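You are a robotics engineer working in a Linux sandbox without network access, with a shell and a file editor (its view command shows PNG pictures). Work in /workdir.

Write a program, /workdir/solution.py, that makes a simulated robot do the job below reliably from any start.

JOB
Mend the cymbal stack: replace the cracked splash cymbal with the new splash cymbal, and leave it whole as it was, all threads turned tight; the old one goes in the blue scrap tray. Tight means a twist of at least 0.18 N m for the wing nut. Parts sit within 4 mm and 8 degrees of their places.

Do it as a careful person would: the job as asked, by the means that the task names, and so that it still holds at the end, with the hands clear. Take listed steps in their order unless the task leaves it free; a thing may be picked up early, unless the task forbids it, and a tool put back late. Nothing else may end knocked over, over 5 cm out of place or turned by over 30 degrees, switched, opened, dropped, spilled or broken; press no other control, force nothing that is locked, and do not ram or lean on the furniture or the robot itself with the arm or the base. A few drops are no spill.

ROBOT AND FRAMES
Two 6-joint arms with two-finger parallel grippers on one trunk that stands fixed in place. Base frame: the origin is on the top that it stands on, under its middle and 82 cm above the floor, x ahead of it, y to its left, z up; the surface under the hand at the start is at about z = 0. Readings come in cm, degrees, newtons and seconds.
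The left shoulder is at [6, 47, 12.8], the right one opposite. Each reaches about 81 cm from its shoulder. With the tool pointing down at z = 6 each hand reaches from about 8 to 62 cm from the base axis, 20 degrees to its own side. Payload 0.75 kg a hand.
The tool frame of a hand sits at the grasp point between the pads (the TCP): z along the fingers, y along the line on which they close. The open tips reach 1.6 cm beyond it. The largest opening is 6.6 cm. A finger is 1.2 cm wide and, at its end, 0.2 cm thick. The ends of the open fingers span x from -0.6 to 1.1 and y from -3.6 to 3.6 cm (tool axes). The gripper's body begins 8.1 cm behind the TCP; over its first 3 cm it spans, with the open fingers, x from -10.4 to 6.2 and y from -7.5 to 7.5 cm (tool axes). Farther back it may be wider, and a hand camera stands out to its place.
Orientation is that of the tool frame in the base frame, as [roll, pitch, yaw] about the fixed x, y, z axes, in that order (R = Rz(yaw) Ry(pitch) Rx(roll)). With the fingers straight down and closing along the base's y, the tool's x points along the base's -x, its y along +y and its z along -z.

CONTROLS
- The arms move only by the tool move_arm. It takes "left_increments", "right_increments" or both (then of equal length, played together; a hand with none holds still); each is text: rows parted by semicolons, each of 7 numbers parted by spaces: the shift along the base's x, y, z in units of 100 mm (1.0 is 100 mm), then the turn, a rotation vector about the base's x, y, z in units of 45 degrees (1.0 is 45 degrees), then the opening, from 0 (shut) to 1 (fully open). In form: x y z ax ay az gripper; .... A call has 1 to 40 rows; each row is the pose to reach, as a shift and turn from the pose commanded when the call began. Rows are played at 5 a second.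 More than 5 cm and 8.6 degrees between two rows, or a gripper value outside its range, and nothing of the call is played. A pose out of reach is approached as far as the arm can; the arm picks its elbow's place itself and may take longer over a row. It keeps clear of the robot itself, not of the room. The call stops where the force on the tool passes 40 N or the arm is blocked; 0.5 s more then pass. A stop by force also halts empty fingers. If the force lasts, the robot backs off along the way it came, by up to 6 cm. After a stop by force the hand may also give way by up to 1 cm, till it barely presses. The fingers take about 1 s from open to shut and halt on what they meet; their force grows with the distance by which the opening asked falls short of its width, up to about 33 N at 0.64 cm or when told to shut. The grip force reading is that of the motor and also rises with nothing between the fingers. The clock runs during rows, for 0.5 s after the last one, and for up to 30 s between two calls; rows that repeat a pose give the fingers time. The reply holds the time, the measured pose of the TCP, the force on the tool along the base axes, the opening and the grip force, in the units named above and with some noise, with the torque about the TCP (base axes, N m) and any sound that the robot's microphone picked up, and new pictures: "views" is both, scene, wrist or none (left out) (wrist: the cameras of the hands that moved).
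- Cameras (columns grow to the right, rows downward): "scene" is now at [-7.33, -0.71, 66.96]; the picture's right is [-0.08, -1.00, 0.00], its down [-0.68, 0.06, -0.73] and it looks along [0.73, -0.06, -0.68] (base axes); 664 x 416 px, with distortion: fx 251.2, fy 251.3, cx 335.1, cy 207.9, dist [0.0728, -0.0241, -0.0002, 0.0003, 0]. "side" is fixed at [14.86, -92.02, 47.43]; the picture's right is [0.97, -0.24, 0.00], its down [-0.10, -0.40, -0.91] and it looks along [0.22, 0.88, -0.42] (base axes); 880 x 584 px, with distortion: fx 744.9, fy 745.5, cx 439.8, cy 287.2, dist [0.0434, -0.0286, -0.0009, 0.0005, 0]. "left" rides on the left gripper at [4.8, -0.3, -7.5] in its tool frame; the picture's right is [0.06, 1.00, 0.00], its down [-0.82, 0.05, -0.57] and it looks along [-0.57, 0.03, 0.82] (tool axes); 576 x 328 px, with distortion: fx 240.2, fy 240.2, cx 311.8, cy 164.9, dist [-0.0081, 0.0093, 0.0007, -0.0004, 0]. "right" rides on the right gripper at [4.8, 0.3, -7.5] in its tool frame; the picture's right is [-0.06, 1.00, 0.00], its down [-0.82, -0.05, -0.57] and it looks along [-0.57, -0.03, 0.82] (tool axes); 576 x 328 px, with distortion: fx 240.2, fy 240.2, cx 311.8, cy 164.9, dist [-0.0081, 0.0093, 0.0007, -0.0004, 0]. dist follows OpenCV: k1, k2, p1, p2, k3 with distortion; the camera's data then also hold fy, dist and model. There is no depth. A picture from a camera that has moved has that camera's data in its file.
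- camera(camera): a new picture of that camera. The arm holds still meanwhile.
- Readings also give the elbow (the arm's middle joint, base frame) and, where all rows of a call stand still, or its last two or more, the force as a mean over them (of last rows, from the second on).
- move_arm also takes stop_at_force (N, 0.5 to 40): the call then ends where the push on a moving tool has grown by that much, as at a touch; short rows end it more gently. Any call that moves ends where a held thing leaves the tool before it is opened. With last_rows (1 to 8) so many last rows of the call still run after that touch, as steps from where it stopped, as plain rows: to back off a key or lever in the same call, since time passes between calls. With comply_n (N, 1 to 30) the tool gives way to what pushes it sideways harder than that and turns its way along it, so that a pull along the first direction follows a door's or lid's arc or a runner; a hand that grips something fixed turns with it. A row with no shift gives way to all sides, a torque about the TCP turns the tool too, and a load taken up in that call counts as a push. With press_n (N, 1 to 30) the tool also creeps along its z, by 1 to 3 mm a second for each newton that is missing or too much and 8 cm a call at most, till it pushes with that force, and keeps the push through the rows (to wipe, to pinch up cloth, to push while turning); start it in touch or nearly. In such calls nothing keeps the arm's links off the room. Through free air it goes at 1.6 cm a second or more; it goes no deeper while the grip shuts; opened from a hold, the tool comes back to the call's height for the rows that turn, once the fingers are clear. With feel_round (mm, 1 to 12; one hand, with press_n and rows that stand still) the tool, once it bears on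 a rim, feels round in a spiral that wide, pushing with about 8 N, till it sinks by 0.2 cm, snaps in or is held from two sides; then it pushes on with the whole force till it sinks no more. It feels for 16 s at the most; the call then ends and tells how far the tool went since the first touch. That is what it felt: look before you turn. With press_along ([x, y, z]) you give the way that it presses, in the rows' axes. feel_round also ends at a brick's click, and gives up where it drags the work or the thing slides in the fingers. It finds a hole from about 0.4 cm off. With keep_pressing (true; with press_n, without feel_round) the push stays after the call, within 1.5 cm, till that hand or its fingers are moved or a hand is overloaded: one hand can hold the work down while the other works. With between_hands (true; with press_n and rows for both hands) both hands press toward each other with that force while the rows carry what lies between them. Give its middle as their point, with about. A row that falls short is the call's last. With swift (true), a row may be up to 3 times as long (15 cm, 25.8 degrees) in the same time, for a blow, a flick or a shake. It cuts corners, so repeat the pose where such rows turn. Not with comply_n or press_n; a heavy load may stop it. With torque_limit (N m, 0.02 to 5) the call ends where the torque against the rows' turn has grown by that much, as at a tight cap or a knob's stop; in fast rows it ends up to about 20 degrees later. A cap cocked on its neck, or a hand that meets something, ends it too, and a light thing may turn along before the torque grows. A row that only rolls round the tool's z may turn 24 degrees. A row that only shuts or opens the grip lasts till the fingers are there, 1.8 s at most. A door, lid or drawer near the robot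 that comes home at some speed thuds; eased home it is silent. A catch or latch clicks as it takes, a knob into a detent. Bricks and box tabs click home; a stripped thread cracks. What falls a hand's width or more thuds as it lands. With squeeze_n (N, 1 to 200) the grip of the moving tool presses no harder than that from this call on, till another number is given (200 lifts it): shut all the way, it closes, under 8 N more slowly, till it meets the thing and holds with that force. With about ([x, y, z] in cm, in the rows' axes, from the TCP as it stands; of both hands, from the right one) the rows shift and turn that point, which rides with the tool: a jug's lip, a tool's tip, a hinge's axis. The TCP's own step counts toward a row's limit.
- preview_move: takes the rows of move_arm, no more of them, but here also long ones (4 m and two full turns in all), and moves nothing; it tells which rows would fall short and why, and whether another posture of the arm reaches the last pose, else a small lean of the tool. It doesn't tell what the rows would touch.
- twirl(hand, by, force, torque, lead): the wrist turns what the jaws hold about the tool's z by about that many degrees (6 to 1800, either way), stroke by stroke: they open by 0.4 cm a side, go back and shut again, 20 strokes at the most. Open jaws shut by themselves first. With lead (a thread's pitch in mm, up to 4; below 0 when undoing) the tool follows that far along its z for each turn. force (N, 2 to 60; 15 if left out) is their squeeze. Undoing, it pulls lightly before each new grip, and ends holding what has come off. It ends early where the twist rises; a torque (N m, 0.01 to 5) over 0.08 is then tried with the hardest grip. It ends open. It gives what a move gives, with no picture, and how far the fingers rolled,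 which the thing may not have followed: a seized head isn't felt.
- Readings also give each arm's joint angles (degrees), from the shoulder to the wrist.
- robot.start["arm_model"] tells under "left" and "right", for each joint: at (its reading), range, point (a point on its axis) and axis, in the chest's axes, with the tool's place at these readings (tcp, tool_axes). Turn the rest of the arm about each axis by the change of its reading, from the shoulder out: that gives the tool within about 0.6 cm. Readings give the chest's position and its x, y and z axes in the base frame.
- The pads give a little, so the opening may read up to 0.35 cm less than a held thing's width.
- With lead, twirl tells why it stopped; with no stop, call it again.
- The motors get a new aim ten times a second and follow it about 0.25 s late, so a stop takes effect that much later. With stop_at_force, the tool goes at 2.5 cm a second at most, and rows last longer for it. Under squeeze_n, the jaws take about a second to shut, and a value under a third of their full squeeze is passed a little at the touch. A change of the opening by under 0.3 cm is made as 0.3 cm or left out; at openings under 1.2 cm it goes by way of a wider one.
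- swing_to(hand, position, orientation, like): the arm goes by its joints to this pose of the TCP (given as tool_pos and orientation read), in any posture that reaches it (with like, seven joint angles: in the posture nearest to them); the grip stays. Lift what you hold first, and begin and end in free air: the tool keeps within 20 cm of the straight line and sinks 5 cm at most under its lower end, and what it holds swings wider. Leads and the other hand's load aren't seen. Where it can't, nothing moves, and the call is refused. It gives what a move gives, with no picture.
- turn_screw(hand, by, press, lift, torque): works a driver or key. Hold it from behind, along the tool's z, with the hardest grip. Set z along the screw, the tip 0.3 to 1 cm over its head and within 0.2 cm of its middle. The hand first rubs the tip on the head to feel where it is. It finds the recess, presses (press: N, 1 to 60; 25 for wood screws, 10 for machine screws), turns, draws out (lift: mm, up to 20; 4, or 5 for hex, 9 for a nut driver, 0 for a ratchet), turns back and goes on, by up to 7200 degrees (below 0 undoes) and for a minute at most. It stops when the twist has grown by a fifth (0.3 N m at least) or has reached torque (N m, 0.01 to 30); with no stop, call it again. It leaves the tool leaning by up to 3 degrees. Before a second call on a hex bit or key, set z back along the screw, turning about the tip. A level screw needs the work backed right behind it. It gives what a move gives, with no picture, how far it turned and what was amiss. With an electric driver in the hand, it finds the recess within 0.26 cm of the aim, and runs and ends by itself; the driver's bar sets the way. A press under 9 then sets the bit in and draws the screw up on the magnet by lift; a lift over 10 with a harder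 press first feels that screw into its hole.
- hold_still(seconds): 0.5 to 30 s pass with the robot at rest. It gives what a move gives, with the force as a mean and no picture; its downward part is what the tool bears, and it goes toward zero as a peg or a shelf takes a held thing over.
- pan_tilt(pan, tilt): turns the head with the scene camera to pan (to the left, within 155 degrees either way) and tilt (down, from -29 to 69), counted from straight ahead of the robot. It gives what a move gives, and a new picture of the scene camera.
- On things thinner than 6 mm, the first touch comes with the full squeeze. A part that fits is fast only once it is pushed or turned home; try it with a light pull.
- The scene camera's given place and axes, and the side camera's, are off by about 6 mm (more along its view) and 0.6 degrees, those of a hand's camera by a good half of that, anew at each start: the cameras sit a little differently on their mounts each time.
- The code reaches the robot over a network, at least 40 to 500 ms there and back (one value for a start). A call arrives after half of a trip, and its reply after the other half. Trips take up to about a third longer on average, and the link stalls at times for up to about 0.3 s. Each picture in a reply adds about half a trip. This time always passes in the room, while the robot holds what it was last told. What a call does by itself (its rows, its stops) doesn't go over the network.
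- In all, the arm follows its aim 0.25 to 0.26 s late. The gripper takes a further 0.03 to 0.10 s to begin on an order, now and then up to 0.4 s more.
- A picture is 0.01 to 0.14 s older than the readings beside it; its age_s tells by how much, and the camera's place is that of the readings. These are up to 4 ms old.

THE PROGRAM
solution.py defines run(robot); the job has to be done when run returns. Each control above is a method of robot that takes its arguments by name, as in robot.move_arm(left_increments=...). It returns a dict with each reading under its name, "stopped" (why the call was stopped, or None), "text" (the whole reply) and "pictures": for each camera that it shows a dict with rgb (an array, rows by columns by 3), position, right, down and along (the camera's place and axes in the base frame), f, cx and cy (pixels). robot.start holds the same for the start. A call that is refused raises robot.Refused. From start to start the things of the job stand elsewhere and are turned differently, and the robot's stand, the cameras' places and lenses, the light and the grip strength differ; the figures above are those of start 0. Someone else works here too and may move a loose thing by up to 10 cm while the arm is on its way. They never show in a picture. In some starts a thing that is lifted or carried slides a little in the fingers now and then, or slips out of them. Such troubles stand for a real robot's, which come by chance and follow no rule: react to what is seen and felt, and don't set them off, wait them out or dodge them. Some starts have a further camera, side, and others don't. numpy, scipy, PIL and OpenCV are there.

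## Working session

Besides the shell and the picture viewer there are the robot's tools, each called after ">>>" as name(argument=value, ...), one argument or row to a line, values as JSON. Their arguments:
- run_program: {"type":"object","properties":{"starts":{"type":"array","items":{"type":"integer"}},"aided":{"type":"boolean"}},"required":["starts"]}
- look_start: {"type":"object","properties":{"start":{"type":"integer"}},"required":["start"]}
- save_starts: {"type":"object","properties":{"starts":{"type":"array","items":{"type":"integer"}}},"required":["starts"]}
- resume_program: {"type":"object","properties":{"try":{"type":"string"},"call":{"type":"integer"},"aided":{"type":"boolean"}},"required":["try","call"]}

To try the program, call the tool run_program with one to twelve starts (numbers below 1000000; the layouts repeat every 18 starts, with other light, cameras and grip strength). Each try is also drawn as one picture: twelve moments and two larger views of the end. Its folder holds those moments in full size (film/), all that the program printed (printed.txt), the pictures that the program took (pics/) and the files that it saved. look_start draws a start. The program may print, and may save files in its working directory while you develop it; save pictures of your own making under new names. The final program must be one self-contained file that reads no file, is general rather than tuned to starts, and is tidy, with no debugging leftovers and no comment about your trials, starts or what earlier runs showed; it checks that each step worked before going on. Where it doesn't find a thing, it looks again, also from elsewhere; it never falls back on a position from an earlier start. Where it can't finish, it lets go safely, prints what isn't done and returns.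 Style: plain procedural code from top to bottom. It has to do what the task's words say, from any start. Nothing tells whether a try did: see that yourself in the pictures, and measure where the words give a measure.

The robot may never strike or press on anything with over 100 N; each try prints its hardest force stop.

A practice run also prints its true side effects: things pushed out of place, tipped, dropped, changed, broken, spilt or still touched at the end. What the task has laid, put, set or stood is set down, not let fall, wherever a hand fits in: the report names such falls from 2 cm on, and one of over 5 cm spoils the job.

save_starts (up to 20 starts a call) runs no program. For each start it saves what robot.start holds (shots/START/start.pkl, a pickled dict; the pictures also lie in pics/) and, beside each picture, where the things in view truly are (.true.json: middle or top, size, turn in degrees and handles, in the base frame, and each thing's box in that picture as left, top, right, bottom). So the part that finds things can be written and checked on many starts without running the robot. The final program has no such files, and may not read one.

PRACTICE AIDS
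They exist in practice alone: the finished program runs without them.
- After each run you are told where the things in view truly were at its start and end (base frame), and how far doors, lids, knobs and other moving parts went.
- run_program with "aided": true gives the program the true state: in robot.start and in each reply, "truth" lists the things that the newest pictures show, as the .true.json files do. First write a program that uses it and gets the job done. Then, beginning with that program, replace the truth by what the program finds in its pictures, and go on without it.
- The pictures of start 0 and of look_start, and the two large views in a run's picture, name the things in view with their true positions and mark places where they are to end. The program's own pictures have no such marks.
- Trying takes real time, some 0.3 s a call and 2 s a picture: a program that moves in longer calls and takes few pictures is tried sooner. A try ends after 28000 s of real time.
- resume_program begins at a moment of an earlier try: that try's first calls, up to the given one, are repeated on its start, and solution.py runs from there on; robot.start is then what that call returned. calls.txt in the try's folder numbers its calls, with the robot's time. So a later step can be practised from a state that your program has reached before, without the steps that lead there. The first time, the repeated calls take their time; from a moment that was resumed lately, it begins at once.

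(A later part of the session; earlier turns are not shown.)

```bash
cd /workdir && cat src/f_find.py src/d_see_parts.py
```

```text
# ------------------------------------------------------------------------- finding the parts again

def fit_part(cell, view, part, guesses, spread, pivot=None, shape=None, search=True):
    """The pose near one of these at which the part lies on the picture's edges, and how well it does."""
    fits = []
    for searching, pose in product((False, True) if search else (False,), guesses):
        middle = carry(pose, UP * part.height / 2) if pivot is None else pivot
        own = likeness(view, ring(pose, 0.6 * part.radius, 0.35 * part.height, 40)[:, 0]) if part is cell.bell else None
        for stage in (searching, False):
            outline = unhidden(cell, view, outline_of(view, shape or part, pose), but=part)
            fit = fit_outline(view, outline, spread, middle, stage, own)
            pose = fit.pose = fit.motion @ pose
        fit.good = fit.share > (0.7 if part.is_cymbal else 0.5) and fit.count > 40
        fit.good &= part is not cell.felt or np.median(redness(view, ring(pose, 1.2, 1.9, 8)[:, 0])) > 0.1
        fits.append(fit)
        if fit.good and fit.share > 0.93:
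            break
    fit = max(fits, key=lambda fit: (fit.good, fit.share))
    trace("fit", part.name, carry(inverse(cell.board), fit.pose[:3, 3]), rotation_vector(fit.pose), share=fit.share, n=fit.count, miss=fit.miss)  #dev
    return fit


def redness(view, points):
    red, green, blue = np.moveaxis(sample(cv2.blur(view.shade, (5, 5)), project(view, points)), -1, 0)
    return (red - 2 * green + blue) / (red + 0.02)


def see_again(cell, view, part, shift=0.4, lean=2.0, guesses=None, least=0.0):
    """Corrects the pose of a resting part from a picture. Tells whether the part is there."""
    spread = spread_of(shift, shift, 0.2, lean, lean, 0.01 if part.is_cymbal else 10)
    fit = fit_part(cell, view, part, guesses or [part.pose], spread)
    note(cell, "again", view, part, fit.pose)  #dev
    if not fit.good or fit.share < least:
        return False
    part.pose = part.last_pose = fit.pose
    return True


def see_held(cell, arm):
    """Measures how the part sits in the fingers: a cymbal from the head, the others from the hand."""
    part = arm.held
    view = look(cell, "scene" if part.is_cymbal else arm.name)
    tool = true_tool(arm)
    pivot, pose = carry(tool, UP * 0.6), tool @ part.in_hand
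    fits = []
    for wide in (1, 3):
        sizes = (0.3, 0.1, 0.3, 2.0, 2.0, 1.0) if part.is_cymbal else (0.15, 0.03, 0.15, 0.7, 3.0, 1.0)
        spread = spread_of(*np.multiply(sizes, wide), axes=tool[:3, :3])
        shape = squashed(part, 0.92) if part is cell.felt else part
        fits.append(fit_part(cell, view, part, [pose], spread, pivot, shape))
        if fits[-1].share > 0.8:
            break
    fit = max(fits, key=lambda fit: fit.share)
    if part is cell.felt:
        fits = [fit_part(cell, view, part, [fit.pose], spread, pivot, squashed(part, share), search=False)
                for share in np.arange(0.83, 1.0, 0.02)]
        fit = min(fits, key=lambda fit: fit.miss)
    note(cell, "held", view, part, fit.pose)  #dev
    trace("held change", change_of(inverse(tool) @ fit.pose @ inverse(part.in_hand), part.in_hand[:3, 3]))  #dev
    if fit.good:
        part.in_hand = inverse(tool) @ fit.pose
    return fit.good


def resting_poses(cell, part):
    """The ways in which the part may rest on a flat top, its middle over the origin: upright, lying or upside down."""
    ways = {0: 180, 114: 360, 180: 180} if part is cell.nut else {0: 1, 90: 180} if part is cell.felt else {0: 1}
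    for tilt, spins in ways.items():
        for spin in range(0, spins, 15):
            pose = turning(UP * spin) @ turning((0, tilt, 0)) @ pose_of(-UP * part.height / 2)
            yield shifted(pose, -UP * carry(pose, part.corners)[:, 2].min())


def poses_on_rod(cell, part):
    spins = range(0, 180, 30) if part is cell.nut else [0]
    return [on_stand(cell, part.seat + rise) @ turning(UP * spin) for spin in spins for rise in (0, 0.7)]


def cover_things(cell, view):
    """Marks all that is known in a hand's picture as not to be used, which leaves the open ground."""
    pixels = np.dstack(np.indices(view.covered.shape)[::-1, 2::4, 2::4])
    rays = np.dstack([(pixels - view.middle) / view.focal, np.ones(pixels.shape[:2])]) @ view.pose[:3, :3].T
    drops = view.pose[2, 3] - np.arange(MAT_TOP, ROD_TOP, 0.5)
    points = view.pose[:3, 3] + np.multiply.outer(drops, rays / np.maximum(-rays[..., 2:], 0.01))
    gaps = obstacle_gaps(cell, points.reshape(-1, 3)).reshape(points.shape[:3]).min(axis=0)
    known = (gaps < 0.6) | (np.abs(off_mat(cell, points[0])) < 1.0) | (rays[..., 2] > -0.4)
    view.covered |= cv2.resize(known.astype(np.uint8), view.covered.shape[::-1], interpolation=cv2.INTER_NEAREST)


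def likely_poses(cell, view, part, around, reach):
    """Tries the part's outline at all free places near this one. Returns the poses, the likeliest first."""
    cover_things(cell, view)
    field, poses = edge_directions(view, 2.0), list(resting_poses(cell, part))
    tile = np.array(list(product(np.arange(-3, 3, 0.3), np.arange(-3, 3, 0.3), [0.0])))
    steps = np.arange(-reach, reach + 1, 6)
    guesses = []
    for middle in np.array(list(product(steps + around[0], steps + around[1], [0.0]))):
        places = middle + tile
        places[:, 2] = floor_under(cell, places)
        places = places[things_gaps(cell, places + UP) > 0.8]
        if part is cell.felt and len(places):
            places = places[redness(view, places + UP * 1.6) > 0.1]
        for pose in poses if in_sight(view, places + UP).any() else []:
            outline = outline_of(view, part, shifted(pose, places.mean(axis=0))) - places.mean(axis=0)
            outline = outline[::1 + len(outline) // 70]
            scores = agreement(field, *pixels_and_normals(view, outline + places[:, None, None])) / len(outline)
            guesses.append((scores.max(), shifted(pose, places[scores.argmax()])))
    guesses.sort(key=lambda guess: -guess[0])
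    trace("guesses", [(round(float(g[0]), 2), carry(inverse(cell.board), g[1][:3, 3]).round(1).tolist(), round(angle_between(g[1][:3, 2], UP))) for g in guesses[:4]])  #dev
    return [pose for score, pose in guesses if score > 0.1]


def look_from(cell, target, distance, turns):
    """A picture of the target by the nearer free hand, or None if no hand can get there."""
    free = [arm for arm in cell.arms.values() if not arm.held]
    free.sort(key=lambda arm: np.linalg.norm(target - arm.points[0]))
    for arm, turn, pitch, roll in product(free, turns, (80, 65, 50, 35), (0, 180)):
        pose = aimed_at(target, tool_axes(azimuth_of(target - arm.points[0]) + turn, pitch, roll), distance, 25)
        if room_at(cell, arm, pose) > 2.5:
            stand_by(cell, other_arm(cell, arm))
            travel(cell, arm, pose, 1.0)
            return look(cell, arm.name)
    return None


def seen_at(cell, part, place):
    """Looks closely at a place, from two sides if need be. Tells whether the part rests there."""
    for turns in ((0, 30, -30), (60, -60, 90, -90)):
        view = look_from(cell, place + UP, 13 + 2 * part.radius, turns)
        poses = likely_poses(cell, view, part, place, 0)[:24] if view else []
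        if poses and see_again(cell, view, part, 0.25, 1.0, poses, least=0.65):
            return True
    return False


def find_part(cell, part):
    """Looks for a part that is not where it was: on the rod, near its last place, then all over."""
    around, ruled_out = part.last_pose[:3, 3] * [1, 1, 0] + UP, []
    off_stand = np.linalg.norm(around - on_stand(cell, 1)[:3, 3]) > 3
    guesses = [part.last_pose] if part.is_cymbal and off_stand else poses_on_rod(cell, part)
    stations = [(around, 28, (0, 30, -30)), (around, 30, (50, 70)), (around, 30, (-50, -70))]
    stations += [(on_board(cell, x, y, 1)[:3, 3], 32, (0, 30, -30)) for x in (-14, 4) for y in (0, -22, 22)]
    for target, distance, turns in stations:
        view = look_from(cell, target, distance, turns)
        if view is None:
            continue
        if see_again(cell, view, part, 0.15, 4, guesses, least=0.65):
            return
        places = [pose[:3, 3] * [1, 1, 0] for pose in likely_poses(cell, view, part, target, 18)]
        places = [place for place in places if all(np.linalg.norm(place - other) > 3 for other in ruled_out)]
        if places and seen_at(cell, part, places[0]):
            return
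        ruled_out += places[:1]
    raise Unfinished(f"the {part.name} was not found again")


def see_tray(cell):
    """Corrects the tray's pose from its blue patch in the head's picture. Tells how far it had moved, or None."""
    view = look(cell, "scene")
    red, _, blue = np.moveaxis(view.shade, -1, 0)
    view.shade = view.light = np.dstack([4 * np.clip((blue - red) / (blue + red + 0.05), 0.05, 0.25)] * 3)
    box = solid_of(np.array(list(product(*[(0.25 - TRAY_WIDTH / 2, TRAY_WIDTH / 2 - 0.25)] * 2, (MAT_TOP, TRAY_TOP)))))
    pose = cell.tray
    for shift, turn in ((4, 10), (0.6, 2)):
        outline = unhidden(cell, view, carry(pose, silhouette(carry(inverse(pose), view.pose[:3, 3]), box))[::2])
        fit = fit_outline(view, outline, spread_of(shift, shift, 0.01, 0.01, 0.01, turn), pose[:3, 3])
        pose = fit.motion @ pose
    trace("tray", difference(pose, cell.tray), share=fit.share, n=fit.count)  #dev
    if fit.share < 0.4 or fit.count < 40:
        return None
    before, cell.tray = cell.tray, pose
    return np.linalg.norm(pose[:3, 3] - before[:3, 3])
# ------------------------------------------------------------------------------------- the parts

def solid_of(corners):
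    return SimpleNamespace(corners=corners, planes=np.unique(ConvexHull(corners).equations.round(4), axis=0))


def drum(radius, low, high):
    count = 12 + 4 * int(radius * 4)
    return solid_of(np.vstack([ring(np.eye(4), radius, height, count)[:, 0] for height in (low, high)]))


def circles(*sizes):
    return np.vstack([ring(np.eye(4), radius, height, 12 + 4 * int(radius * 4)) for radius, height in sizes])


def cymbal(name, shape, seat):
    rings = ((1, 0, 18), (0.65, 0.3, 12), (0.3, 0.6, 6), (0.01, 1, 1))
    hull = np.vstack([ring(np.eye(4), out * shape.radius, up * shape.height, count)[:, 0] for out, up, count in rings])
    return SimpleNamespace(name=name, seat=seat, hull=hull, corners=hull, is_cymbal=True, entry=shape.height - 0.1,
                           **vars(shape))


def small_part(name, seat, solids, creases, squeeze):
    corners = np.vstack([solid.corners for solid in solids])
    radius, height = np.hypot(corners[:, 0], corners[:, 1]).max(), corners[:, 2].max()
    hull = np.vstack([ring(np.eye(4), radius, z, 6)[:, 0] for z in (0, height)])
    return SimpleNamespace(name=name, seat=seat, hull=hull, corners=corners, is_cymbal=False, entry=0.0, radius=radius,
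                           height=height, solids=solids, creases=creases, squeeze=squeeze)


def squashed(part, share):
    """The soft part as it looks when it is pressed to this share of its width."""
    solids = [solid_of(solid.corners * [1, share, 1]) for solid in part.solids]
    return small_part(part.name, part.seat, solids, part.creases * [1, share, 1], part.squeeze)


def set_up_parts(cell):
    """A part's frame has its origin under its middle and z along its hole; the nut's wings lie along y."""
    wings = [solid_of(np.array(list(product((-0.22, 0.22), (0.83 * y, 2.57 * y), (0.88, 2.7))))) for y in (1, -1)]
    cell.nut = small_part("wing nut", NUT_SEAT, [drum(1.6, 0, 0.5), drum(0.9, 0.5, 2.1)] + wings,
                          circles((0.9, 2.1), (0.435, 2.1), (1.6, 0.5), (1.6, 0), (0.435, 0)), squeeze=200)
    cell.felt = small_part("red felt", FELT_SEAT, [drum(1.7, 0, 2.4)],
                           circles((1.7, 0), (1.7, 2.4), (0.56, 0), (0.56, 2.4)), squeeze=2.5)
    cell.bell = cymbal("bell cymbal", BELL, BELL_RIM)
    cell.cracked = cymbal("cracked splash", SPLASH, SPLASH_RIM)
    cell.new = cymbal("new splash", SPLASH, SPLASH_RIM)
    cell.parts = [cell.nut, cell.bell, cell.felt, cell.cracked, cell.new]
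    cell.order = [cell.new, cell.felt, cell.bell, cell.nut]
    cell.tight = False


def on_board(cell, x, y, z):
    return cell.board @ pose_of((x, y, z))


def on_stand(cell, height):
    return on_board(cell, *cell.stand, height)


def lay_out(cell, board):
    """Puts all things where they belong on a board with this pose."""
    cell.board, cell.stand = board, np.zeros(2)
    cell.tray = on_board(cell, *TRAY_MIDDLE, 0)
    for part in cell.parts:
        part.pose = on_board(cell, *NEW_PEG, NEW_RIM) if part is cell.new else on_stand(cell, part.seat)
        part.last_pose = part.pose


def entry_of(cell, part):
    """Where the rod enters the part, counted from the rod's foot."""
    return carry(inverse(on_stand(cell, 0)) @ pose_now(cell, part), UP * part.entry)


def round_rod(cell, part):
    x, y, z = entry_of(cell, part)
    return np.hypot(x, y) < 0.7 and 5 < z < ROD_TOP - 0.4


def on_rod(cell, part):
    return part.pose is not None and round_rod(cell, part)


def stack_of(cell):
    return sorted((part for part in cell.parts if on_rod(cell, part)), key=lambda part: part.seat)


def move_stand(cell, shift):
    """Notes that the loose stand has shifted on the board, with all that is on its rod."""
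    trace("STAND", cell.stand, shift)  #dev
    for part in stack_of(cell):
        part.pose = shifted(part.pose, cell.board[:3, :2] @ shift)
    cell.stand = cell.stand + shift


def lean_of(part):
    return angle_between(part.pose[:3, 2], UP)


def in_tray(cell, part):
    if part.pose is None:
        return False
    pose = inverse(cell.tray) @ part.pose
    return np.abs(pose[:2, 3]).max() < 5 and pose[2, 3] < TRAY_FLOOR + 0.7 and angle_between(pose[:3, 2], UP) < 5
```

```bash
cd /workdir && cat src/h_nut.py && cat x21.py && cat tr
```

```text
# ------------------------------------------------------------------------------- turning the nut

# For long turns the half-open fingers work like a spanner: each pushes one wing round, so they do
# not drag the loose stand about. They meet the wings this many degrees before lining up with them.
SPANNER_WIDTH, SPANNER_LAG = 3.1, 45


def nut_arm(cell):
    return min(cell.arms.values(), key=lambda arm: np.linalg.norm(cell.board[:3, 3] - arm.points[0]))


def wing_angle(cell, arm, direction, lag=0):
    """The hand's turn, clockwise from straight out, at which it meets the wings with most travel left."""
    turn = azimuth_of(cell.nut.pose[:3, 3] - arm.points[0]) - azimuth_of(cell.nut.pose[:3, 0])
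    return direction * ((direction * turn - lag + 90) % 180 - 90)


def over_nut(cell, arm, turn, rise):
    place = cell.nut.pose[:3, 3] + UP * rise
    return pose_of(place, tool_axes(azimuth_of(place - arm.points[0]) - turn, 90, 0))


def see_nut_on_rod(cell, arm):
    """Brings the open hand over the nut and measures where it is and how its wings stand."""
    nut = cell.nut
    travel(cell, arm, over_nut(cell, arm, wing_angle(cell, arm, 1), 7), 1.0)
    view, pose = look(cell, arm.name), nut.pose
    guesses = [pose @ turning(UP * spin) for spin in range(0, 180, 30)]
    fit = fit_part(cell, view, nut, guesses, spread_of(0.3, 0.3, 0.02, 0.5, 0.5, 10))
    if fit.good:
        fit.pose[2, 3] = pose[2, 3]
    else:
        fit = fit_part(cell, view, nut, poses_on_rod(cell, nut), spread_of(0.3, 0.3, 0.2, 0.5, 0.5, 10))
    note(cell, "again", view, nut, fit.pose)  #dev
    if not fit.good:
        nut.pose = None
        raise Missed("the wing nut is not seen on the rod")
    shift = carry(inverse(on_stand(cell, 0)), fit.pose[:3, 3])[:2]
    if np.linalg.norm(shift) > 0.15:
        move_stand(cell, shift)
    nut.pose = pose_of(fit.pose[:3, 3], rotation(UP * azimuth_of(fit.pose[:3, 0])))


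def place_hand(cell, arm, pose):
    """Turns the open hand and sets it at a pose round the nut."""
    if not arm.in_step:
        get_in_step(cell, arm)
    angles = angles_for(arm, pose)
    if angles is None:
        raise Unfinished("the wing nut is out of reach")
    roll_hand(cell, arm, twist_of(arm, angles) - twist_of(arm), 20)
    if np.linalg.norm(true_tool(arm)[:3, 3] - pose[:3, 3]) > 0.6:
        glide(cell, arm, pose, step=0.6)
    settle(cell, arm, pose, (0.1, 0.1, 0.25))


def turn_nut(cell, arm, angle, step, slack=0.0, **options):
    """Rolls the hand, clockwise from above, and keeps track of the nut. Returns how far the nut went."""
    before = twist_of(arm)
    roll_hand(cell, arm, angle, step, **options)
    turned = twist_of(arm) - before
    turned -= np.clip(turned, -slack, slack)
    cell.nut.pose = cell.nut.pose @ shifted(turning(-UP * turned), -UP * THREAD_PITCH * turned / 360)
    trace("turn", angle, turned, "%.3f" % cell.nut.pose[2, 3], true_tool(arm)[:3, 3] - cell.nut.pose[:3, 3], arm.width, "T", cell.reply[arm.name + "_ft_torque"][2], "F", arm.force[2], cell.reply["stopped"])  #dev
    return abs(turned)


def spin_nut(cell, arm, direction):
    """Turns the nut on by up to half a turn. Tells whether it ran freely."""
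    first = wing_angle(cell, arm, direction, SPANNER_LAG) - 20 * direction
    middle = over_nut(cell, arm, 0, 2.8) @ pose_of((-0.15, 0, 0))
    place_hand(cell, arm, middle @ turning(UP * first))
    set_fingers(cell, arm, SPANNER_WIDTH / 6.6, squeeze_n=200)
    angle = 105 * direction - first
    free = turn_nut(cell, arm, angle, 15, 20, torque_limit=0.25) > abs(angle) - 30
    set_fingers(cell, arm, 1.0)
    return free


def grip_wings(cell, arm, direction, rise=2.2):
    place_hand(cell, arm, over_nut(cell, arm, wing_angle(cell, arm, direction), rise))
    set_fingers(cell, arm, 0.0, squeeze_n=cell.nut.squeeze)
    if not 4.8 < arm.width < 5.5:
        leave_nut(cell, arm)
        raise Missed("the fingers missed the nut's wings")


def leave_nut(cell, arm):
    set_fingers(cell, arm, 1.0)
    glide(cell, arm, shifted(true_tool(arm), UP * 5), step=0.7)


def brace(cell, arm, rise):
    """Aims the hand this far above the nut that it grips, so that it pulls or presses with some newtons."""
    if not arm.in_step:
        get_in_step(cell, arm)
    command = arm.angles - droop(arm, arm.angles) + np.linalg.solve(jacobian(arm, arm.angles), [0, 0, rise, 0, 0, 0])
    send_rows(cell, arm, [(arm.command + command) / 2, command, command], 0.0)


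def turn_pressing(cell, arm, angle):
    """Turns the nut while pressing on it, which steadies the stand and eases the thread."""
    grip_wings(cell, arm, np.sign(angle))
    brace(cell, arm, -0.5)
    return turn_nut(cell, arm, angle, 4, torque_limit=0.4)


def draw_off_nut(cell, arm):
    """Pulls lightly at the nut and lifts it off the rod. If it does not come, it is let down again."""
    grip_wings(cell, arm, -1, rise=1.2)
    nut, tool = cell.nut, true_tool(arm)
    glide(cell, arm, shifted(tool, UP * 1.3), step=0.25)
    trace("pull", true_tool(arm)[2, 3] - tool[2, 3], arm.force)  #dev
    if true_tool(arm)[2, 3] < tool[2, 3] + 0.6:
        glide(cell, arm, shifted(tool, -UP * 0.3), step=0.25)
        set_fingers(cell, arm, 1.0)
        return False
    nut.pose[2, 3] = NUT_SEAT + THREAD_LENGTH
    note_held(arm, nut, inverse(tool) @ nut.pose)
    glide(cell, arm, shifted(tool, UP * (ROD_TOP + 2.5 - NUT_SEAT - THREAD_LENGTH)), step=0.3)
    see_held(cell, arm)
    return True


def unscrew_nut(cell, arm):
    """Turns the nut up to the end of its thread and takes it off."""
    see_nut_on_rod(cell, arm)
    cell.tight, easy = False, cell.nut.pose[2, 3] > NUT_SEAT + 0.1
    for _ in range(30):
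        if easy:
            easy = spin_nut(cell, arm, -1)
        else:
            easy = turn_pressing(cell, arm, -60) > 50 and cell.nut.pose[2, 3] > NUT_SEAT
            set_fingers(cell, arm, 1.0)
        if cell.nut.pose[2, 3] > NUT_SEAT + THREAD_LENGTH + 0.09 and draw_off_nut(cell, arm):
            return
    leave_nut(cell, arm)
    raise Missed("the wing nut does not come loose")


def twist_borne(cell, arm, direction):
    """Tries to turn the gripped nut by a few degrees. Returns the twist that this took."""
    turned, twist = 0.0, 0.0
    for _ in range(8):
        turned += turn_nut(cell, arm, (1.0 if twist > 0.2 else 2.0) * direction, 2, rests=2)
        twist = direction * cell.reply[arm.name + "_ft_torque"][2]
        if twist > FIRM + 0.03 or turned > 2.5:
            break
    return twist


def nut_is_firm(cell, arm):
    """A tight nut resists both ways. It is drawn up for this test, as pressing on it eases its thread."""
    brace(cell, arm, 0.35)
    firm = twist_borne(cell, arm, -1) > FIRM and twist_borne(cell, arm, 1) > FIRM
    trace("FIRM", "%.3f" % cell.nut.pose[2, 3], firm, arm.force[2])  #dev
    brace(cell, arm, 0)
    set_fingers(cell, arm, 1.0)
    return firm


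def ease_off_nut(cell, arm):
    """Two turns back let the stack spring up, so that the nut can bed down on it anew."""
    for _ in range(4):
        spin_nut(cell, arm, -1)
    leave_nut(cell, arm)


def tighten_nut(cell, arm):
    """Spins the nut down to the stack, then turns it on in short strokes until it is firm twice running."""
    stand_by(cell, other_arm(cell, arm))
    see_nut_on_rod(cell, arm)
    if cell.nut.pose[2, 3] > NUT_SEAT + 0.08:
        while cell.nut.pose[2, 3] > NUT_SEAT + 0.08 and spin_nut(cell, arm, 1):
            pass
        leave_nut(cell, arm)
        where(cell, "down")  #dev
        see_nut_on_rod(cell, arm)
    firm = 0
    while firm < 2 and cell.nut.pose[2, 3] > NUT_SEAT - 0.4:
        stalled = turn_pressing(cell, arm, 15 if firm else 45) < 10
        firm = firm + 1 if nut_is_firm(cell, arm) else 0
        where(cell, "stroke")  #dev
        if stalled and not firm:
            ease_off_nut(cell, arm)
            raise Missed("the wing nut caught before it was tight")
    leave_nut(cell, arm)
    cell.tight = firm == 2
    if not cell.tight:
        raise Unfinished("the wing nut does not get tight")
def run(robot):
    global travel
    robot = Logged(robot)
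    cell = SimpleNamespace(robot=robot, setbacks=0)
    set_up(cell)
    rng=np.random.default_rng(int(abs(robot.start['pictures']['scene']['f'])*1e4)%100000)
    real=travel; todo=[(rng.choice(['nut','nut','felt']),rng.choice(['park','put_on_rod']),rng.uniform(.1,.85))] if robot.start['time_s']<1 else []
    def dropping(cell,arm,pose,opening=None):
        if todo and arm.held is getattr(cell,todo[0][0]) and sys._getframe(1).f_code.co_name==todo[0][1]:
            what=todo.pop()
            if not arm.in_step: get_in_step(cell,arm)
            corners=route(cell,arm,angles_for(arm,pose))
            path=sum((in_rows(arm,a,b,2.0) for a,b in zip([arm.angles]+corners,corners)),[])
            k=max(1,int(len(path)*what[2])); play(cell,arm,path[:k])
            trace('DROP',*what,carry(inverse(cell.board),pose_now(cell,arm.held)[:3,3]))
            part=arm.held; o=loose(arm); let_go(arm,None); set_fingers(cell,arm,o,rows=6); play(cell,arm,path[k:],0.0)
            part.last_pose=true_tool(arm)@part.in_hand
            raise Missed('dropped on purpose')
        return real(cell,arm,pose,opening)
    travel=dropping
    try:
        mend(cell)
        print("Done")
    except Unfinished as trouble:
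        put_everything_down(cell)
        print(f"Stopped, because {trouble}. Not done: {'; '.join(things_left(cell)) or 'the last check'}.")
#!/bin/bash
# tr RUN [grep pattern] [width]
d=/workdir/runs/$1; [ -d $d ] || d=$(ls -d /workdir/runs/$1* | head -1)
grep -E "${2:-STEP|MISSED|LOST|STOP|TEXT|failed|no route}" $d/trace.txt | sed 's/np.float64//g; s/ cymbal//g; s/ splash//g; s/wing //g; s/red //g' | cut -c1-${3:-230}
```

```bash
cd /workdir && cat src/d_see.py src/e_learn.py
```

```text
# ------------------------------------------------------------------------------------ seeing

def given_pose(picture):
    return pose_of(picture["position"], axes_from(picture["along"], np.asarray(picture["right"], float)))


def view_of(picture, pose):
    shade = picture["rgb"].astype(np.float32) / 255
    return SimpleNamespace(
        pose=pose, focal=np.array([picture["f"], picture.get("fy", picture["f"])]),
        middle=np.array([picture["cx"], picture["cy"]]), lens=np.asarray(picture.get("dist", np.zeros(5)), float),
        shade=cv2.GaussianBlur(shade, (0, 0), 0.7), light=cv2.GaussianBlur(shade ** 2.2, (0, 0), 0.7),
        covered=np.zeros(shade.shape[:2], np.uint8))


def project(view, points):
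    x, y, z = np.moveaxis(carry(inverse(view.pose), points), -1, 0)
    x, y = x / np.maximum(z, 0.01), y / np.maximum(z, 0.01)
    k1, k2, p1, p2, k3 = view.lens
    r2 = np.minimum(x * x + y * y, 3.0)
    scale = 1 + r2 * (k1 + r2 * (k2 + r2 * k3))
    bent = [x * scale + 2 * p1 * x * y + p2 * (r2 + 2 * x * x), y * scale + p1 * (r2 + 2 * y * y) + 2 * p2 * x * y]
    return np.stack(bent, axis=-1) * view.focal + view.middle


def cover(view, points, margin):
    """Marks the part of the picture that these points span as not to be used."""
    points = points[carry(inverse(view.pose), points)[:, 2] > 0.8]
    if len(points) > 2:
        hull = cv2.convexHull(np.clip(project(view, points), -3000, 3000).round().astype(np.int32))
        cv2.fillConvexPoly(view.covered, hull, 1)
        cv2.polylines(view.covered, [hull], True, 1, 2 * margin)


def cover_robot(cell, view, own=None):
    for arm in cell.arms.values():
        tool = true_tool(arm)
        for side in (1, -1):
            cover(view, carry(tool, finger_points(arm.width, side)), 4 if arm is own else 2)
        if arm is not own:
            cover(view, carry(tool, HAND_POINTS[:20]), 2)
            cover(view, carry(tool, HAND_POINTS[20:]), 2)
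            joints = chain(arm, arm.angles)[1]
            box = 3.0 * np.array(list(product((-1, 1), repeat=3)))
            for first, last in ((1, 2), (2, 4)):
                cover(view, np.vstack([joints[first] + box, joints[last] + box]), 2)


def look(cell, name):
    """A new picture, with the camera's true pose as well as it is known."""
    picture = cell.robot.camera(camera=name)["pictures"][name]
    arm = cell.arms.get(name)
    if arm:
        read = given_pose(picture) @ inverse(arm.mount)
        miss = difference(read, chain(arm, arm.angles)[0])
        slope = jacobian(arm, arm.angles)
        arm.angles = arm.angles + np.linalg.solve(slope.T @ slope + 0.01 * np.eye(6), slope.T @ miss)
        view = view_of(picture, true_camera(arm, arm.angles, arm.errors))
        view.angles = arm.angles
    else:
        view = view_of(picture, cell.head_error @ given_pose(picture))
    cover_robot(cell, view, arm)
    return view


def sample(image, pixels):
    flat = pixels.reshape(-1, 2).astype(np.float32)
    padded = np.vstack([flat, np.zeros((-len(flat) % 1000, 2), np.float32)]).reshape(-1, 1000, 2)
    values = cv2.remap(image, padded, None, cv2.INTER_LINEAR, borderMode=cv2.BORDER_CONSTANT)
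    return values.reshape(len(padded) * 1000, -1)[:len(flat)].reshape(*pixels.shape[:-1], -1)


def in_sight(view, points):
    pixels = project(view, points)
    size = np.array(view.covered.shape[::-1])
    seen = ((pixels > 3) & (pixels < size - 4)).all(axis=-1) & (carry(inverse(view.pose), points)[..., 2] > 1)
    columns, rows = np.moveaxis(np.clip(pixels, 0, size - 1).round().astype(int), -1, 0)
    return seen & (view.covered[rows, columns] == 0)


# An outline is an array of points on edges, each paired with a point a little farther along.

def ring(pose, radius, height=0.0, count=90):
    angles = np.linspace(0, 2 * np.pi, count, endpoint=False)[:, None] + [0, 0.01 / radius]
    return carry(pose, np.stack([radius * np.cos(angles), radius * np.sin(angles), height + 0 * angles], axis=-1))


def segment(first, last, count):
    first, last = np.asarray(first, float), np.asarray(last, float)
    shares = (np.arange(count)[:, None] + 0.5) / count + [0, 0.01 / np.linalg.norm(last - first)]
    return first + shares[..., None] * (last - first)


def rectangle(pose, size, height, count):
    x, y = size[0] / 2, size[1] / 2
    sides = [segment((x * s, -y * s, height), (x * s, y * s, height), count) for s in (1, -1)]
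    sides += [segment((x * s, y * s, height), (-x * s, y * s, height), count) for s in (1, -1)]
    return carry(pose, np.vstack(sides))


def behind_disc(eye, points, pose, radius):
    eye, points = carry(inverse(pose), eye), carry(inverse(pose), points)
    share = -eye[2] / (points[:, 2] - eye[2] + 1e-9)
    hits = eye + share[:, None] * (points - eye)
    return (share > 0) & (share < 0.99) & (np.hypot(hits[:, 0], hits[:, 1]) < radius)


def behind_solid(eye, points, solid):
    rate = (points - eye) @ solid.planes[:, :3].T
    share = -(solid.planes[:, :3] @ eye + solid.planes[:, 3] + 0.04) / (rate + 1e-12)
    return np.where(rate < 0, share, 0).max(axis=1) < np.minimum(np.where(rate < 0, 1, share).min(axis=1), 1)


def behind_part(eye, points, part, pose):
    if part.is_cymbal:
        return behind_disc(eye, points, pose, part.radius) | behind_disc(
            eye, points, pose @ pose_of(UP * 0.7 * part.height), 3.2)
    eye, points = carry(inverse(pose), eye), carry(inverse(pose), points)
    return np.any([behind_solid(eye, points, solid) for solid in part.solids], axis=0)


def unhidden(cell, view, outline, but=None):
    """Drops the points that lie behind a part."""
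    for part in cell.parts:
        pose = pose_now(cell, part)
        if pose is not None and part is not but:
            outline = outline[~behind_part(view.pose[:3, 3], outline[:, 0], part, pose)]
    return outline


def silhouette(eye, solid):
    rays = solid.corners - eye
    flat = rays @ axes_from(rays.mean(axis=0), np.array([0.31, 0.57, 0.76]))
    loop = solid.corners[ConvexHull(flat[:, :2] / flat[:, 2:]).vertices]
    return np.vstack([segment(a, b, 1 + int(np.linalg.norm(b - a) / 0.25)) for a, b in zip(loop, np.roll(loop, 1, axis=0))])


def outline_of(view, part, pose):
    """The edges that the part would show at this pose."""
    if part.is_cymbal:
        return ring(pose, part.radius, count=150)
    eye = carry(inverse(pose), view.pose[:3, 3])
    edges = np.vstack([silhouette(eye, solid) for solid in part.solids] + [part.creases])
    edges = edges[np.sort(np.unique((edges[:, 0] / 0.08).round(), axis=0, return_index=True)[1])]
    return carry(pose, edges[~behind_part(eye, edges[:, 0], part, np.eye(4))])


def holder_of(cell, part):
    return next((arm for arm in cell.arms.values() if arm.held is part), None)


def pose_now(cell, part):
    holder = holder_of(cell, part)
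    return true_tool(holder) @ part.in_hand if holder else part.pose


def pixels_and_normals(view, outline):
    pixels = project(view, outline)
    along = pixels[..., 1, :] - pixels[..., 0, :]
    along /= np.linalg.norm(along, axis=-1, keepdims=True) + 1e-12
    return pixels[..., 0, :], along[..., ::-1] * [1, -1]


def edge_directions(view, blur):
    """Per pixel, the doubled direction of the edge there, as a vector of length up to 1."""
    tone = cv2.GaussianBlur(np.log(view.shade + 0.08), (0, 0), blur)
    gx, gy = cv2.Sobel(tone, -1, 1, 0) / 8, cv2.Sobel(tone, -1, 0, 1) / 8
    energy = (gx * gx + gy * gy).sum(axis=2)
    gain = np.minimum(np.sqrt(energy) * blur / 0.12, 1) / (energy + 1e-9) * (view.covered == 0)
    return np.dstack([(gx * gx - gy * gy).sum(axis=2) * gain, 2 * (gx * gy).sum(axis=2) * gain]).astype(np.float32)


def agreement(field, pixels, normals):
    """How well outlines (along the last axis) lie on edges of their own direction."""
    found = sample(field, pixels)
    x, y = normals[..., 0], normals[..., 1]
    along = found[..., 0] * (x * x - y * y) + found[..., 1] * 2 * x * y
    return (along + along * along / (np.linalg.norm(found, axis=-1) + 1e-6) - 0.5 * np.linalg.norm(found, axis=-1)).sum(-1)


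def moved_points(points, changes, pivot):
    """The points after each of many small motions."""
    turns = np.radians(changes[:, 3:]).reshape(-1, *[1] * (points.ndim - 1), 3)
    once = np.cross(turns, points - pivot)
    return points + changes[:, :3].reshape(turns.shape) + once + np.cross(turns, once) / 2


def search_outline(view, outline, spread, pivot):
    """The motion, among many likely ones, that lays the outline best on the picture's edges."""
    chance = np.random.default_rng(0)
    outline = outline[::max(1, len(outline) // 160)]
    root = np.linalg.cholesky(spread + 1e-8 * np.eye(6))
    draws = chance.normal(size=(2500, 6)) * 1.2
    for blur, width in ((3.5, 0.35), (2.5, 0.18), (2.0, 0.08), (1.5, 0)):
        scores = agreement(edge_directions(view, blur),
                           *pixels_and_normals(view, moved_points(outline, draws @ root.T, pivot)))
        best = draws[np.argsort(0.1 * (draws ** 2).sum(axis=1) - scores)[:25]]
        draws = np.vstack([best, np.repeat(best, 24, axis=0) + chance.normal(size=(600, 6)) * width])
    return root @ best[0]


def likeness(view, points):
    """Per pixel, how near its tint is to the one that these points have."""
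    tint = view.shade / (view.shade.sum(axis=2, keepdims=True) + 0.02)
    points = points[in_sight(view, points)]
    if len(points) < 5:
        return None
    off = tint - np.median(sample(tint, project(view, points)), axis=0)
    return cv2.erode(np.exp(-(off ** 2).sum(axis=2) / 0.06 ** 2), np.ones((3, 3)))


def nearest_edges(view, pixels, normals, reach, own=None):
    """The offset along each normal to the best edge within reach, and that edge's contrast.

    With own, a picture of likeness, only edges count that have this tint on their inner side.
    """
    offsets = np.arange(-reach - 1, reach + 1.01, 0.5)
    line = pixels[:, None] + offsets[:, None] * normals[:, None]
    beside = normals[:, None, ::-1] * [1, -1]
    light = sum(sample(view.light, line + k * beside) for k in (-1.2, 0, 1.2)) / 3
    steps = np.linalg.norm(light[:, 2:] - light[:, :-2], axis=2)
    contrast = steps / (np.linalg.norm(light[:, 1:-1], axis=2) + 0.02)
    if own is not None:
        inward = normals * np.sign(((pixels.mean(axis=0) - pixels) * normals).sum(axis=1, keepdims=True))
        contrast *= np.minimum(0.1 + 2 * sample(own, line[:, 1:-1] + 3 * inward[:, None])[..., 0], 1)
    peak = (steps[:, 1:-1] >= steps[:, :-2]) & (steps[:, 1:-1] >= steps[:, 2:])
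    merit = peak * (np.minimum(contrast, 0.2) + 0.1 * contrast)[:, 1:-1] * np.exp(-0.5 * (offsets[2:-2] / reach) ** 2)
    best, rows = merit.argmax(axis=1) + 1, np.arange(len(pixels))
    a, b, c = steps[rows, best - 1], steps[rows, best], steps[rows, best + 1]
    fine = np.clip(0.25 * (a - c) / np.minimum(a - 2 * b + c, -1e-9), -0.5, 0.5)
    return offsets[best + 1] + fine, contrast[rows, best] * (merit.max(axis=1) > 0)


def fit_outline(view, outline, spread, pivot, search=True, own=None):
    """Moves the outline onto the picture's edges; spread is the covariance of likely motions.

    Returns the motion, the information that the picture gives on it, and the share and the
    number of the visible points that then lie on an edge.
    """
    change = search_outline(view, outline, spread, pivot) if search and len(outline) else np.zeros(6)
    prior = np.linalg.inv(spread + 1e-8 * np.eye(6))
    for reach, tolerance in ((5, 2.0), (4, 1.5), (3, 1.0), (2, 0.6), (2, 0.4), (2, 0.4), (2, 0.4)):
        moved = carry(nudge(change, pivot), outline)
        moved = moved[in_sight(view, moved[:, 0])]
        if len(moved) < 12:
            return SimpleNamespace(motion=np.eye(4), information=np.zeros((6, 6)), share=0.0, count=0, miss=1.0)
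        pixels, normals = pixels_and_normals(view, moved)
        offsets, contrast = nearest_edges(view, pixels, normals, reach, own)
        nudged = project(view, moved_points(moved[:, 0], 1e-3 * np.eye(6), pivot + change[:3]))
        slope = ((nudged - pixels) * normals).sum(axis=2).T / 1e-3
        step = np.zeros(6)
        for _ in range(4):
            weights = np.minimum(contrast / 0.1, 1) ** 2 / (1 + ((offsets - slope @ step) / tolerance) ** 2) / tolerance
            information = slope.T @ (weights[:, None] * slope)
            step = np.linalg.solve(information + prior, slope.T @ (weights * offsets) - prior @ change)
        change = change + step
    on_edge = (np.abs(offsets) < 0.9) & (contrast > 0.05)
    return SimpleNamespace(motion=nudge(change, pivot), information=information, share=on_edge.mean(),
                           count=on_edge.sum(), miss=np.minimum(np.abs(offsets), 1).mean())


def spread_of(*sizes, axes=np.eye(3)):
    turn = np.kron(np.eye(2), axes)
    return turn @ np.diag(np.array(sizes, float) ** 2) @ turn.T


# ----------------------------------------------------- finding the board, learning the arms' errors

def mat_outline(cell):
    return rectangle(on_board(cell, *MAT_MIDDLE, 0), MAT_SIZE, MAT_TOP - 0.08, 28)


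def landmarks(cell, view):
    """The edges of the mat and the rims of the cymbals that rest at known places."""
    mat = mat_outline(cell)
    mat = mat[~behind_disc(view.pose[:3, 3], mat[:, 0], cell.tray @ pose_of(UP * TRAY_TOP), 13.5)]
    rims = [ring(part.pose, part.radius) for part in cell.parts if part.is_cymbal and part.pose is not None]
    return unhidden(cell, view, np.vstack([mat] + rims))


def find_board_in(cell, view):
    """Looks for the stack's two rims on a grid of places, then for the board's turn about them."""
    field = edge_directions(view, 2.0)
    rims = np.vstack([ring(np.eye(4), BELL.radius, BELL_RIM, 30), ring(np.eye(4), SPLASH.radius, SPLASH_RIM, 30)])
    places = np.array(list(product(np.arange(12, 60, 0.7), np.arange(-35, 35, 0.7), [0.0])))
    scores = agreement(field, *pixels_and_normals(view, rims + places[:, None, None]))
    guesses = []
    for _ in range(4):
        place = places[scores.argmax()]
        scores[np.linalg.norm(places - place, axis=1) < 4] = -np.inf
        for yaw in np.arange(-45, 45, 1.0):
            lay_out(cell, pose_of(place, rotation(UP * yaw)))
            guesses.append((agreement(field, *pixels_and_normals(view, landmarks(cell, view))), cell.board))
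    lay_out(cell, max(guesses, key=lambda guess: guess[0])[1])
    fit = fit_outline(view, landmarks(cell, view), spread_of(0.6, 0.6, 0.6, 0.6, 0.6, 1.0), cell.board[:3, 3])
    if fit.share < 0.6 or fit.count < 150:
        return False
    seen = fit.motion @ cell.board
    levelling = turning(np.degrees(cross(seen[:3, 2], UP)), view.pose[:3, 3])
    cell.head_error = shifted(levelling, -UP * (levelling @ seen)[2, 3])
    lay_out(cell, cell.head_error @ seen)
    view.pose = cell.head_error @ view.pose
    return True


def find_board(cell):
    for pan, tilt in ((0, 55), (15, 50), (-15, 50), (0, 42), (0, 65)):
        take_readings(cell, cell.robot.pan_tilt(pan=pan, tilt=tilt))
        cell.head_error = np.eye(4)
        view = look(cell, "scene")
        cell.mast_top = view.pose[:3, 3] - [2, 0, 0]
        if find_board_in(cell, view):
            return view
    raise Unfinished("the cymbal stack was not found")


def camera_slope(arm, angles, pivot):
    """How the camera moves with each of the arm's errors, as a motion about the pivot."""
    back = inverse(true_camera(arm, angles, arm.errors))
    return np.column_stack([change_of(true_camera(arm, angles, arm.errors + 1e-3 * e) @ back, pivot) / 1e-3
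                            for e in np.eye(len(ERROR_SIZE))])


# What a single picture's pose may differ by from the arm's model.
JITTER = spread_of(0.04, 0.04, 0.04, 0.08, 0.08, 0.08)


def refit_errors(arm):
    for _ in range(3):
        information, pull = np.diag(ERROR_SIZE ** -2.0), -arm.errors / ERROR_SIZE ** 2
        for angles, camera, pivot, weight in arm.sightings:
            miss = change_of(camera @ inverse(true_camera(arm, angles, arm.errors)), pivot)
            slope = camera_slope(arm, angles, pivot)
            trust = 1 / (1 + miss @ weight @ miss / 40) if len(arm.sightings) > 3 else 1
            information += trust * slope.T @ weight @ slope
            pull += trust * slope.T @ weight @ miss
        arm.errors, arm.spread = arm.errors + np.linalg.solve(information, pull), np.linalg.inv(information)


def learn_from(cell, arm, view):
    """Fits a hand camera's picture to the landmarks and improves the arm's model with it."""
    pivot = true_tool(arm, view.angles)[:3, 3]
    slope = camera_slope(arm, view.angles, pivot)
    spread = slope @ arm.spread @ slope.T + 16 * JITTER
    for stage in range(2):
        fit = fit_outline(view, landmarks(cell, view), spread * (1, 4)[stage], pivot, search=stage == 0)
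        if fit.share < 0.65 or fit.count < 80:
            view.pose = true_camera(arm, view.angles, arm.errors)
            print("rejected", fit.share, fit.count)  #dev
            return False
        view.pose = inverse(fit.motion) @ view.pose
    weight = np.linalg.inv(np.linalg.inv(fit.information + 1e-3 * np.eye(6)) + JITTER)
    trace("learn", arm.name, miss=change_of(view.pose @ inverse(true_camera(arm, view.angles, arm.errors)), pivot), share=fit.share, count=fit.count)  #dev
    arm.sightings.append((view.angles, view.pose, pivot, weight))
    refit_errors(arm)
    return True


def aimed_at(target, axes, distance, aside=20.0):
    """The tool pose with these axes whose camera sees the target above the fingertips."""
    sight = axes @ [-np.sin(np.radians(aside)), 0, np.cos(np.radians(aside))]
    return pose_of(target - distance * sight - axes @ [4.8, 0, -7.5], axes)


def rest_pose(arm):
    return pose_of((24, 37 * arm.side, 30), tool_axes(0, 90, 0))


def learn_arm(cell, arm):
    """Looks at the cymbals from many postures, like those that the work needs."""
    stack = on_board(cell, 0, 0, 7)[:3, 3]
    outward = azimuth_of(stack - arm.points[0])
    inward = -90 * arm.side
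    beside = on_board(cell, *(NEW_PEG if arm.side > 0 else (0, -8)), 5)[:3, 3]
    stations = [(stack, (outward, 75, 0), 30), (stack, (outward, 85, 100), 22), (stack, (outward, 85, -100), 22),
                (stack, (inward, 55, 90), 24), (stack, (inward, 30, 90 * -arm.side), 28),
                (beside, (inward, 40, 90 * -arm.side), 26), (beside, (inward, 45, 90 * arm.side), 24),
                (stack, (inward, 35, 90 * arm.side), 24), (stack, (outward, 60, 160), 24),
                (stack, (outward + 40 * arm.side, 65, 0), 22)]
    for target, (azimuth, pitch, roll), distance in stations:
        for farther, lean in product((0, 4, 8), (0, -12, 12, -25)):
            pose = aimed_at(target, tool_axes(azimuth, pitch + lean, roll), distance + farther)
            if room_at(cell, arm, pose) > 3.5:
                travel(cell, arm, pose)
                learn_from(cell, arm, look(cell, arm.name))
                break
    if len(arm.sightings) < 5:
        raise Unfinished(f"the {arm.name} hand's camera does not make out the cymbals")
```

```bash
cd /workdir && ./tr 069_start142 'STEP|MISSED|LOST|STOP|TEXT|failed|no route|shut|plan|DROP|fit' 200 | head -50; ls runs/069_start142 | head -30; ls runs/069_start142/film
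```

```text
60 t178 STEP ['cracked', 'felt', 'bell', 'nut'] lost [] held [None, None]
62 t182 fit nut [-0.02 -0.03 10.99] [ -0.63   0.07 179.85] share=0.68 n=148 miss=0.41
142 t386 fit nut [-0.02 -0.11 15.03] [  -0.57   -0.49 -158.57] share=0.78 n=130 miss=0.37
142 t386 fit nut [-0.02 -0.12 15.03] [  -0.57   -0.88 -159.77] share=0.80 n=133 miss=0.33
142 t386 STEP ['cracked', 'felt', 'bell'] lost [] held [None, 'nut']
142 t386 plan right {'room': (2.1558411481758175)}
144 t392 fit nut [-12.92  -7.11   5.46] [  -0.15   -0.01 -118.57] share=0.83 n=137 miss=0.30
149 t402 fit nut [-12.77  -7.03   0.68] [   0.95    0.13 -119.12] share=0.69 n=151 miss=0.48
149 t402 STEP ['cracked', 'felt', 'bell'] lost [] held [None, None]
150 t407 plan left {'room': (1.9043537953453813), 'azimuth': -120, 'pitch': 18, 'roll': 90}
153 t416 fit bell [-0.   -0.02  9.14] [-0.08  0.05  0.13] share=0.80 n=71 miss=0.24
158 t429 shut bell 0.16 22.90
159 t434 STEP ['cracked', 'felt'] lost [] held ['bell', None]
159 t434 plan left {'room': (4.184556104913398)}
160 t437 STOPPED move_arm stopped in row 6 (left hand): the held thing left the tool; the commanded pose is now the measuone
160 t437 LOST bell 0.00 [31.1  -1.44 16.69]
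160 t437 MISSED the bell slipped out of the fingers
160 t437 STEP ['cracked', 'felt'] lost ['bell'] held [None, None]
165 t450 fit bell [-2.26  4.19 16.33] [ -3.98 -22.5    2.99] share=0.23 n=29 miss=0.62
174 t473 fit bell [-1.97  4.4  16.67] [  9.44 -39.8   -0.64] share=0.24 n=36 miss=0.65
178 t484 fit bell [ 6.56 12.42  0.94] [-0.26  0.34 -0.  ] share=0.24 n=10 miss=0.71
183 t498 fit bell [-2.34  4.23 16.69] [-11.99 -42.47   7.7 ] share=0.27 n=40 miss=0.69
186 t508 fit bell [-4.74  7.26  0.74] [ 0.68 -0.52 -0.  ] share=0.36 n=30 miss=0.68
188 t512 fit bell [-5.    7.43  0.63] [-2.74 -0.74  0.  ] share=0.63 n=46 miss=0.56
191 t522 fit bell [-2.58  4.27 16.1 ] [  7.09 -27.1   -0.8 ] share=0.08 n=7 miss=0.68
196 t535 fit bell [-7.31 12.19  0.95] [-0.49  0.23  0.  ] share=0.12 n=16 miss=0.68
199 t544 fit bell [-1.8   4.16 16.14] [ 29.52 -40.62  -7.73] share=0.30 n=28 miss=0.68
201 t548 fit bell [-13.73  -2.31   0.79] [-0.3  -0.55  0.  ] share=0.16 n=16 miss=0.66
207 t565 fit bell [-2.24  4.6  16.08] [ 19.32 -38.59  -4.63] share=0.23 n=25 miss=0.69
209 t568 fit bell [-7.53 21.21  0.99] [-0.54 -0.44 -0.  ] share=0.23 n=20 miss=0.56
211 t573 fit bell [-7.47 20.68  1.03] [-0.76 -0.23  0.  ] share=0.17 n=16 miss=0.70
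214 t581 fit bell [-2.06  4.11 16.9 ] [ -4.06 -30.     3.91] share=0.39 n=28 miss=0.63
220 t593 fit bell [-2.15  4.31 16.69] [  8.27 -40.8   -0.13] share=0.00 n=0 miss=1.00
224 t602 fit bell [  1.87 -44.11   0.26] [ 1.06  0.33 -0.  ] share=0.06 n=7 miss=0.74
227 t609 fit bell [-2.15  4.31 16.69] [  8.27 -40.8   -0.13] share=0.00 n=0 miss=1.00
229 t613 fit bell [ 5.03 16.79  0.84] [-0.09 -0.   -0.  ] share=0.36 n=16 miss=0.71
231 t618 fit bell [ 6.47 16.62  0.87] [-0.31 -0.05 -0.  ] share=0.26 n=14 miss=0.73
c_142_385.9.pkl
c_149_402.0.pkl
c_159_433.9.pkl
c_160_437.3.pkl
c_60_177.5.pkl
calls.txt
film
film.png
log.pkl
n_0062_1_again.pkl
n_0142_2_held.pkl
n_0144_3_held.pkl
n_0149_4_again.pkl
n_0153_5_again.pkl
n_0165_6_again.pkl
n_0174_7_again.pkl
n_0178_8_again.pkl
n_0183_9_again.pkl
n_0186_10_again.pkl
n_0188_11_again.pkl
n_0191_12_again.pkl
n_0196_13_again.pkl
n_0199_14_again.pkl
n_0201_15_again.pkl
n_0207_16_again.pkl
n_0209_17_again.pkl
n_0211_18_again.pkl
n_0214_19_again.pkl
n_0220_20_again.pkl
n_0224_21_again.pkl
00_0s.png
01_16s.png
02_44s.png
03_84s.png
04_118s.png
05_151s.png
06_201s.png
07_253s.png
08_321s.png
09_420s.png
10_528s.png
11_623s.png
```

```bash
cd /workdir && ./tr 069_start143 'STEP|MISSED|LOST|STOP|TEXT|failed|no route|shut|plan|DROP|STAND|guesses' 220 | head -60
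```

```text
61 t164 STEP ['cracked', 'felt', 'bell', 'nut'] lost [] held [None, None]
150 t372 STEP ['cracked', 'felt', 'bell'] lost [] held ['nut', None]
150 t372 plan left {'room': (1.9392966851072242)}
152 t380 DROP nut park 0.77 [-7.09 -4.71 13.22]
154 t385 MISSED dropped on purpose
154 t385 STEP ['cracked', 'felt', 'bell'] lost ['nut'] held [None, None]
157 t394 guesses [(0.6, [-11.4, -1.2, 2.5], 114), (0.49, [-10.1, -1.5, 0.8], 0), (0.48, [-10.7, -2.7, 2.5], 114), (0.47, [-11.2, -2.1, 2.5], 114)]
160 t425 guesses [(0.54, [-9.9, -1.2, 0.8], 0), (0.51, [-9.9, -1.2, 0.8], 0), (0.51, [-9.9, -1.2, 0.8], 0), (0.48, [-9.9, -1.2, 0.8], 0)]
160 t425 STEP ['cracked', 'felt', 'bell'] lost [] held [None, None]
160 t425 plan left {'room': (1.9162458665597104), 'azimuth': -120, 'pitch': 18, 'roll': 90}
167 t457 shut bell 0.17 22.20
168 t462 STEP ['cracked', 'felt'] lost [] held ['bell', None]
168 t462 plan left {'room': (4.31707193339831)}
172 t477 plan right {'room': 3.2, 'opening': 0.787878787878788}
177 t489 shut felt 3.14 1.70
179 t495 STEP ['cracked'] lost [] held ['bell', 'felt']
179 t495 plan right {'room': (3.4696490747198583)}
186 t509 STEP ['cracked'] lost [] held ['bell', None]
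186 t509 plan right {'room': (3.1913850064932614), 'azimuth': 90, 'pitch': 18, 'roll': 90}
192 t524 shut cracked 0.17 22.40
193 t531 STEP [] lost [] held ['bell', 'cracked']
195 t531 plan right {'room': 1.3, 'azimuth': 110}
198 t537 plan right {'room': 1.3, 'azimuth': 110}
208 t562 STEP [] lost [] held ['bell', None]
208 t562 plan left {'room': (6.99222411006954), 'azimuth': 80}
216 t589 shut bell 0.17 22.40
218 t593 plan right {'room': (4.40824916695685)}
219 t599 plan left {'room': (2.1814497433037054), 'azimuth': -70, 'pitch': 26, 'roll': -90}
227 t620 shut new 0.20 21.70
228 t626 STEP [] lost [] held ['new', 'bell']
228 t626 plan left {'room': (2.372523685772384)}
242 t652 STEP ['new'] lost [] held [None, 'bell']
242 t652 plan left {'room': 3.2, 'opening': 0.787878787878788}
244 t660 MISSED the felt is not where it was
244 t660 STEP ['new'] lost ['felt'] held [None, 'bell']
246 t664 guesses [(0.94, [-9.9, -9.6, 0.8], 0), (0.87, [-9.9, -10.1, 2.5], 90), (0.85, [-9.6, -10.1, 2.5], 90), (0.83, [-9.3, -9.7, 2.5], 90)]
249 t673 guesses [(1.31, [-9.9, -9.9, 0.8], 0), (0.64, [-10.5, -10.9, 2.5], 90), (0.62, [-10.2, -11.0, 2.5], 90), (0.58, [-9.9, -11.1, 2.5], 90)]
249 t673 STEP ['new'] lost [] held [None, 'bell']
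249 t673 plan left {'room': (2.0722873895853984), 'opening': 0.787878787878788}
258 t695 shut felt 3.14 2.30
260 t698 STEP ['new'] lost [] held ['felt', 'bell']
260 t698 plan left {'room': (5.786342712391698)}
271 t722 STEP ['new', 'felt'] lost [] held [None, 'bell']
272 t726 plan right {'room': (2.110560544644345)}
288 t761 STEP ['new', 'felt', 'bell'] lost [] held [None, None]
291 t775 plan left {'room': (2.587298682197952)}
297 t793 plan left {'room': (2.29983641696577)}
303 t812 plan left {'room': (2.2202907535434804)}
309 t831 plan left {'room': (2.6638123112753114)}
315 t849 STEP ['new', 'felt', 'bell'] lost [] held [None, None]
315 t849 plan left {'room': 1.3, 'opening': 0.34848484848484845}
321 t864 shut nut 0.49 22.40
323 t868 STEP ['new', 'felt', 'bell'] lost [] held ['nut', None]
323 t868 plan left {'room': (2.661626116147147)}
326 t876 MISSED the left arm finds no clear way
326 t876 plan left {'room': (4.838004584784042)}
331 t887 STOPPED move_arm stopped in row 6 (left hand): the force on the tool passed its limit at 40 N (the readings are from after the stop); the commanded pose is now the measuone
331 t887 settle failed [ 1.55  1.91 -8.97  1.51  0.39  0.62]
332 t890 TEXT move_arm stops so far: 1, the hardest at 40 N
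333 t893 TEXT move_arm left hand out of reach, approached as far as the arm can: row 1 (row 1: the arm can't take that pose from this posture; short by 0.0 cm and 4.0 degrees) | stops so far: 1, the hardest at 40 N
```

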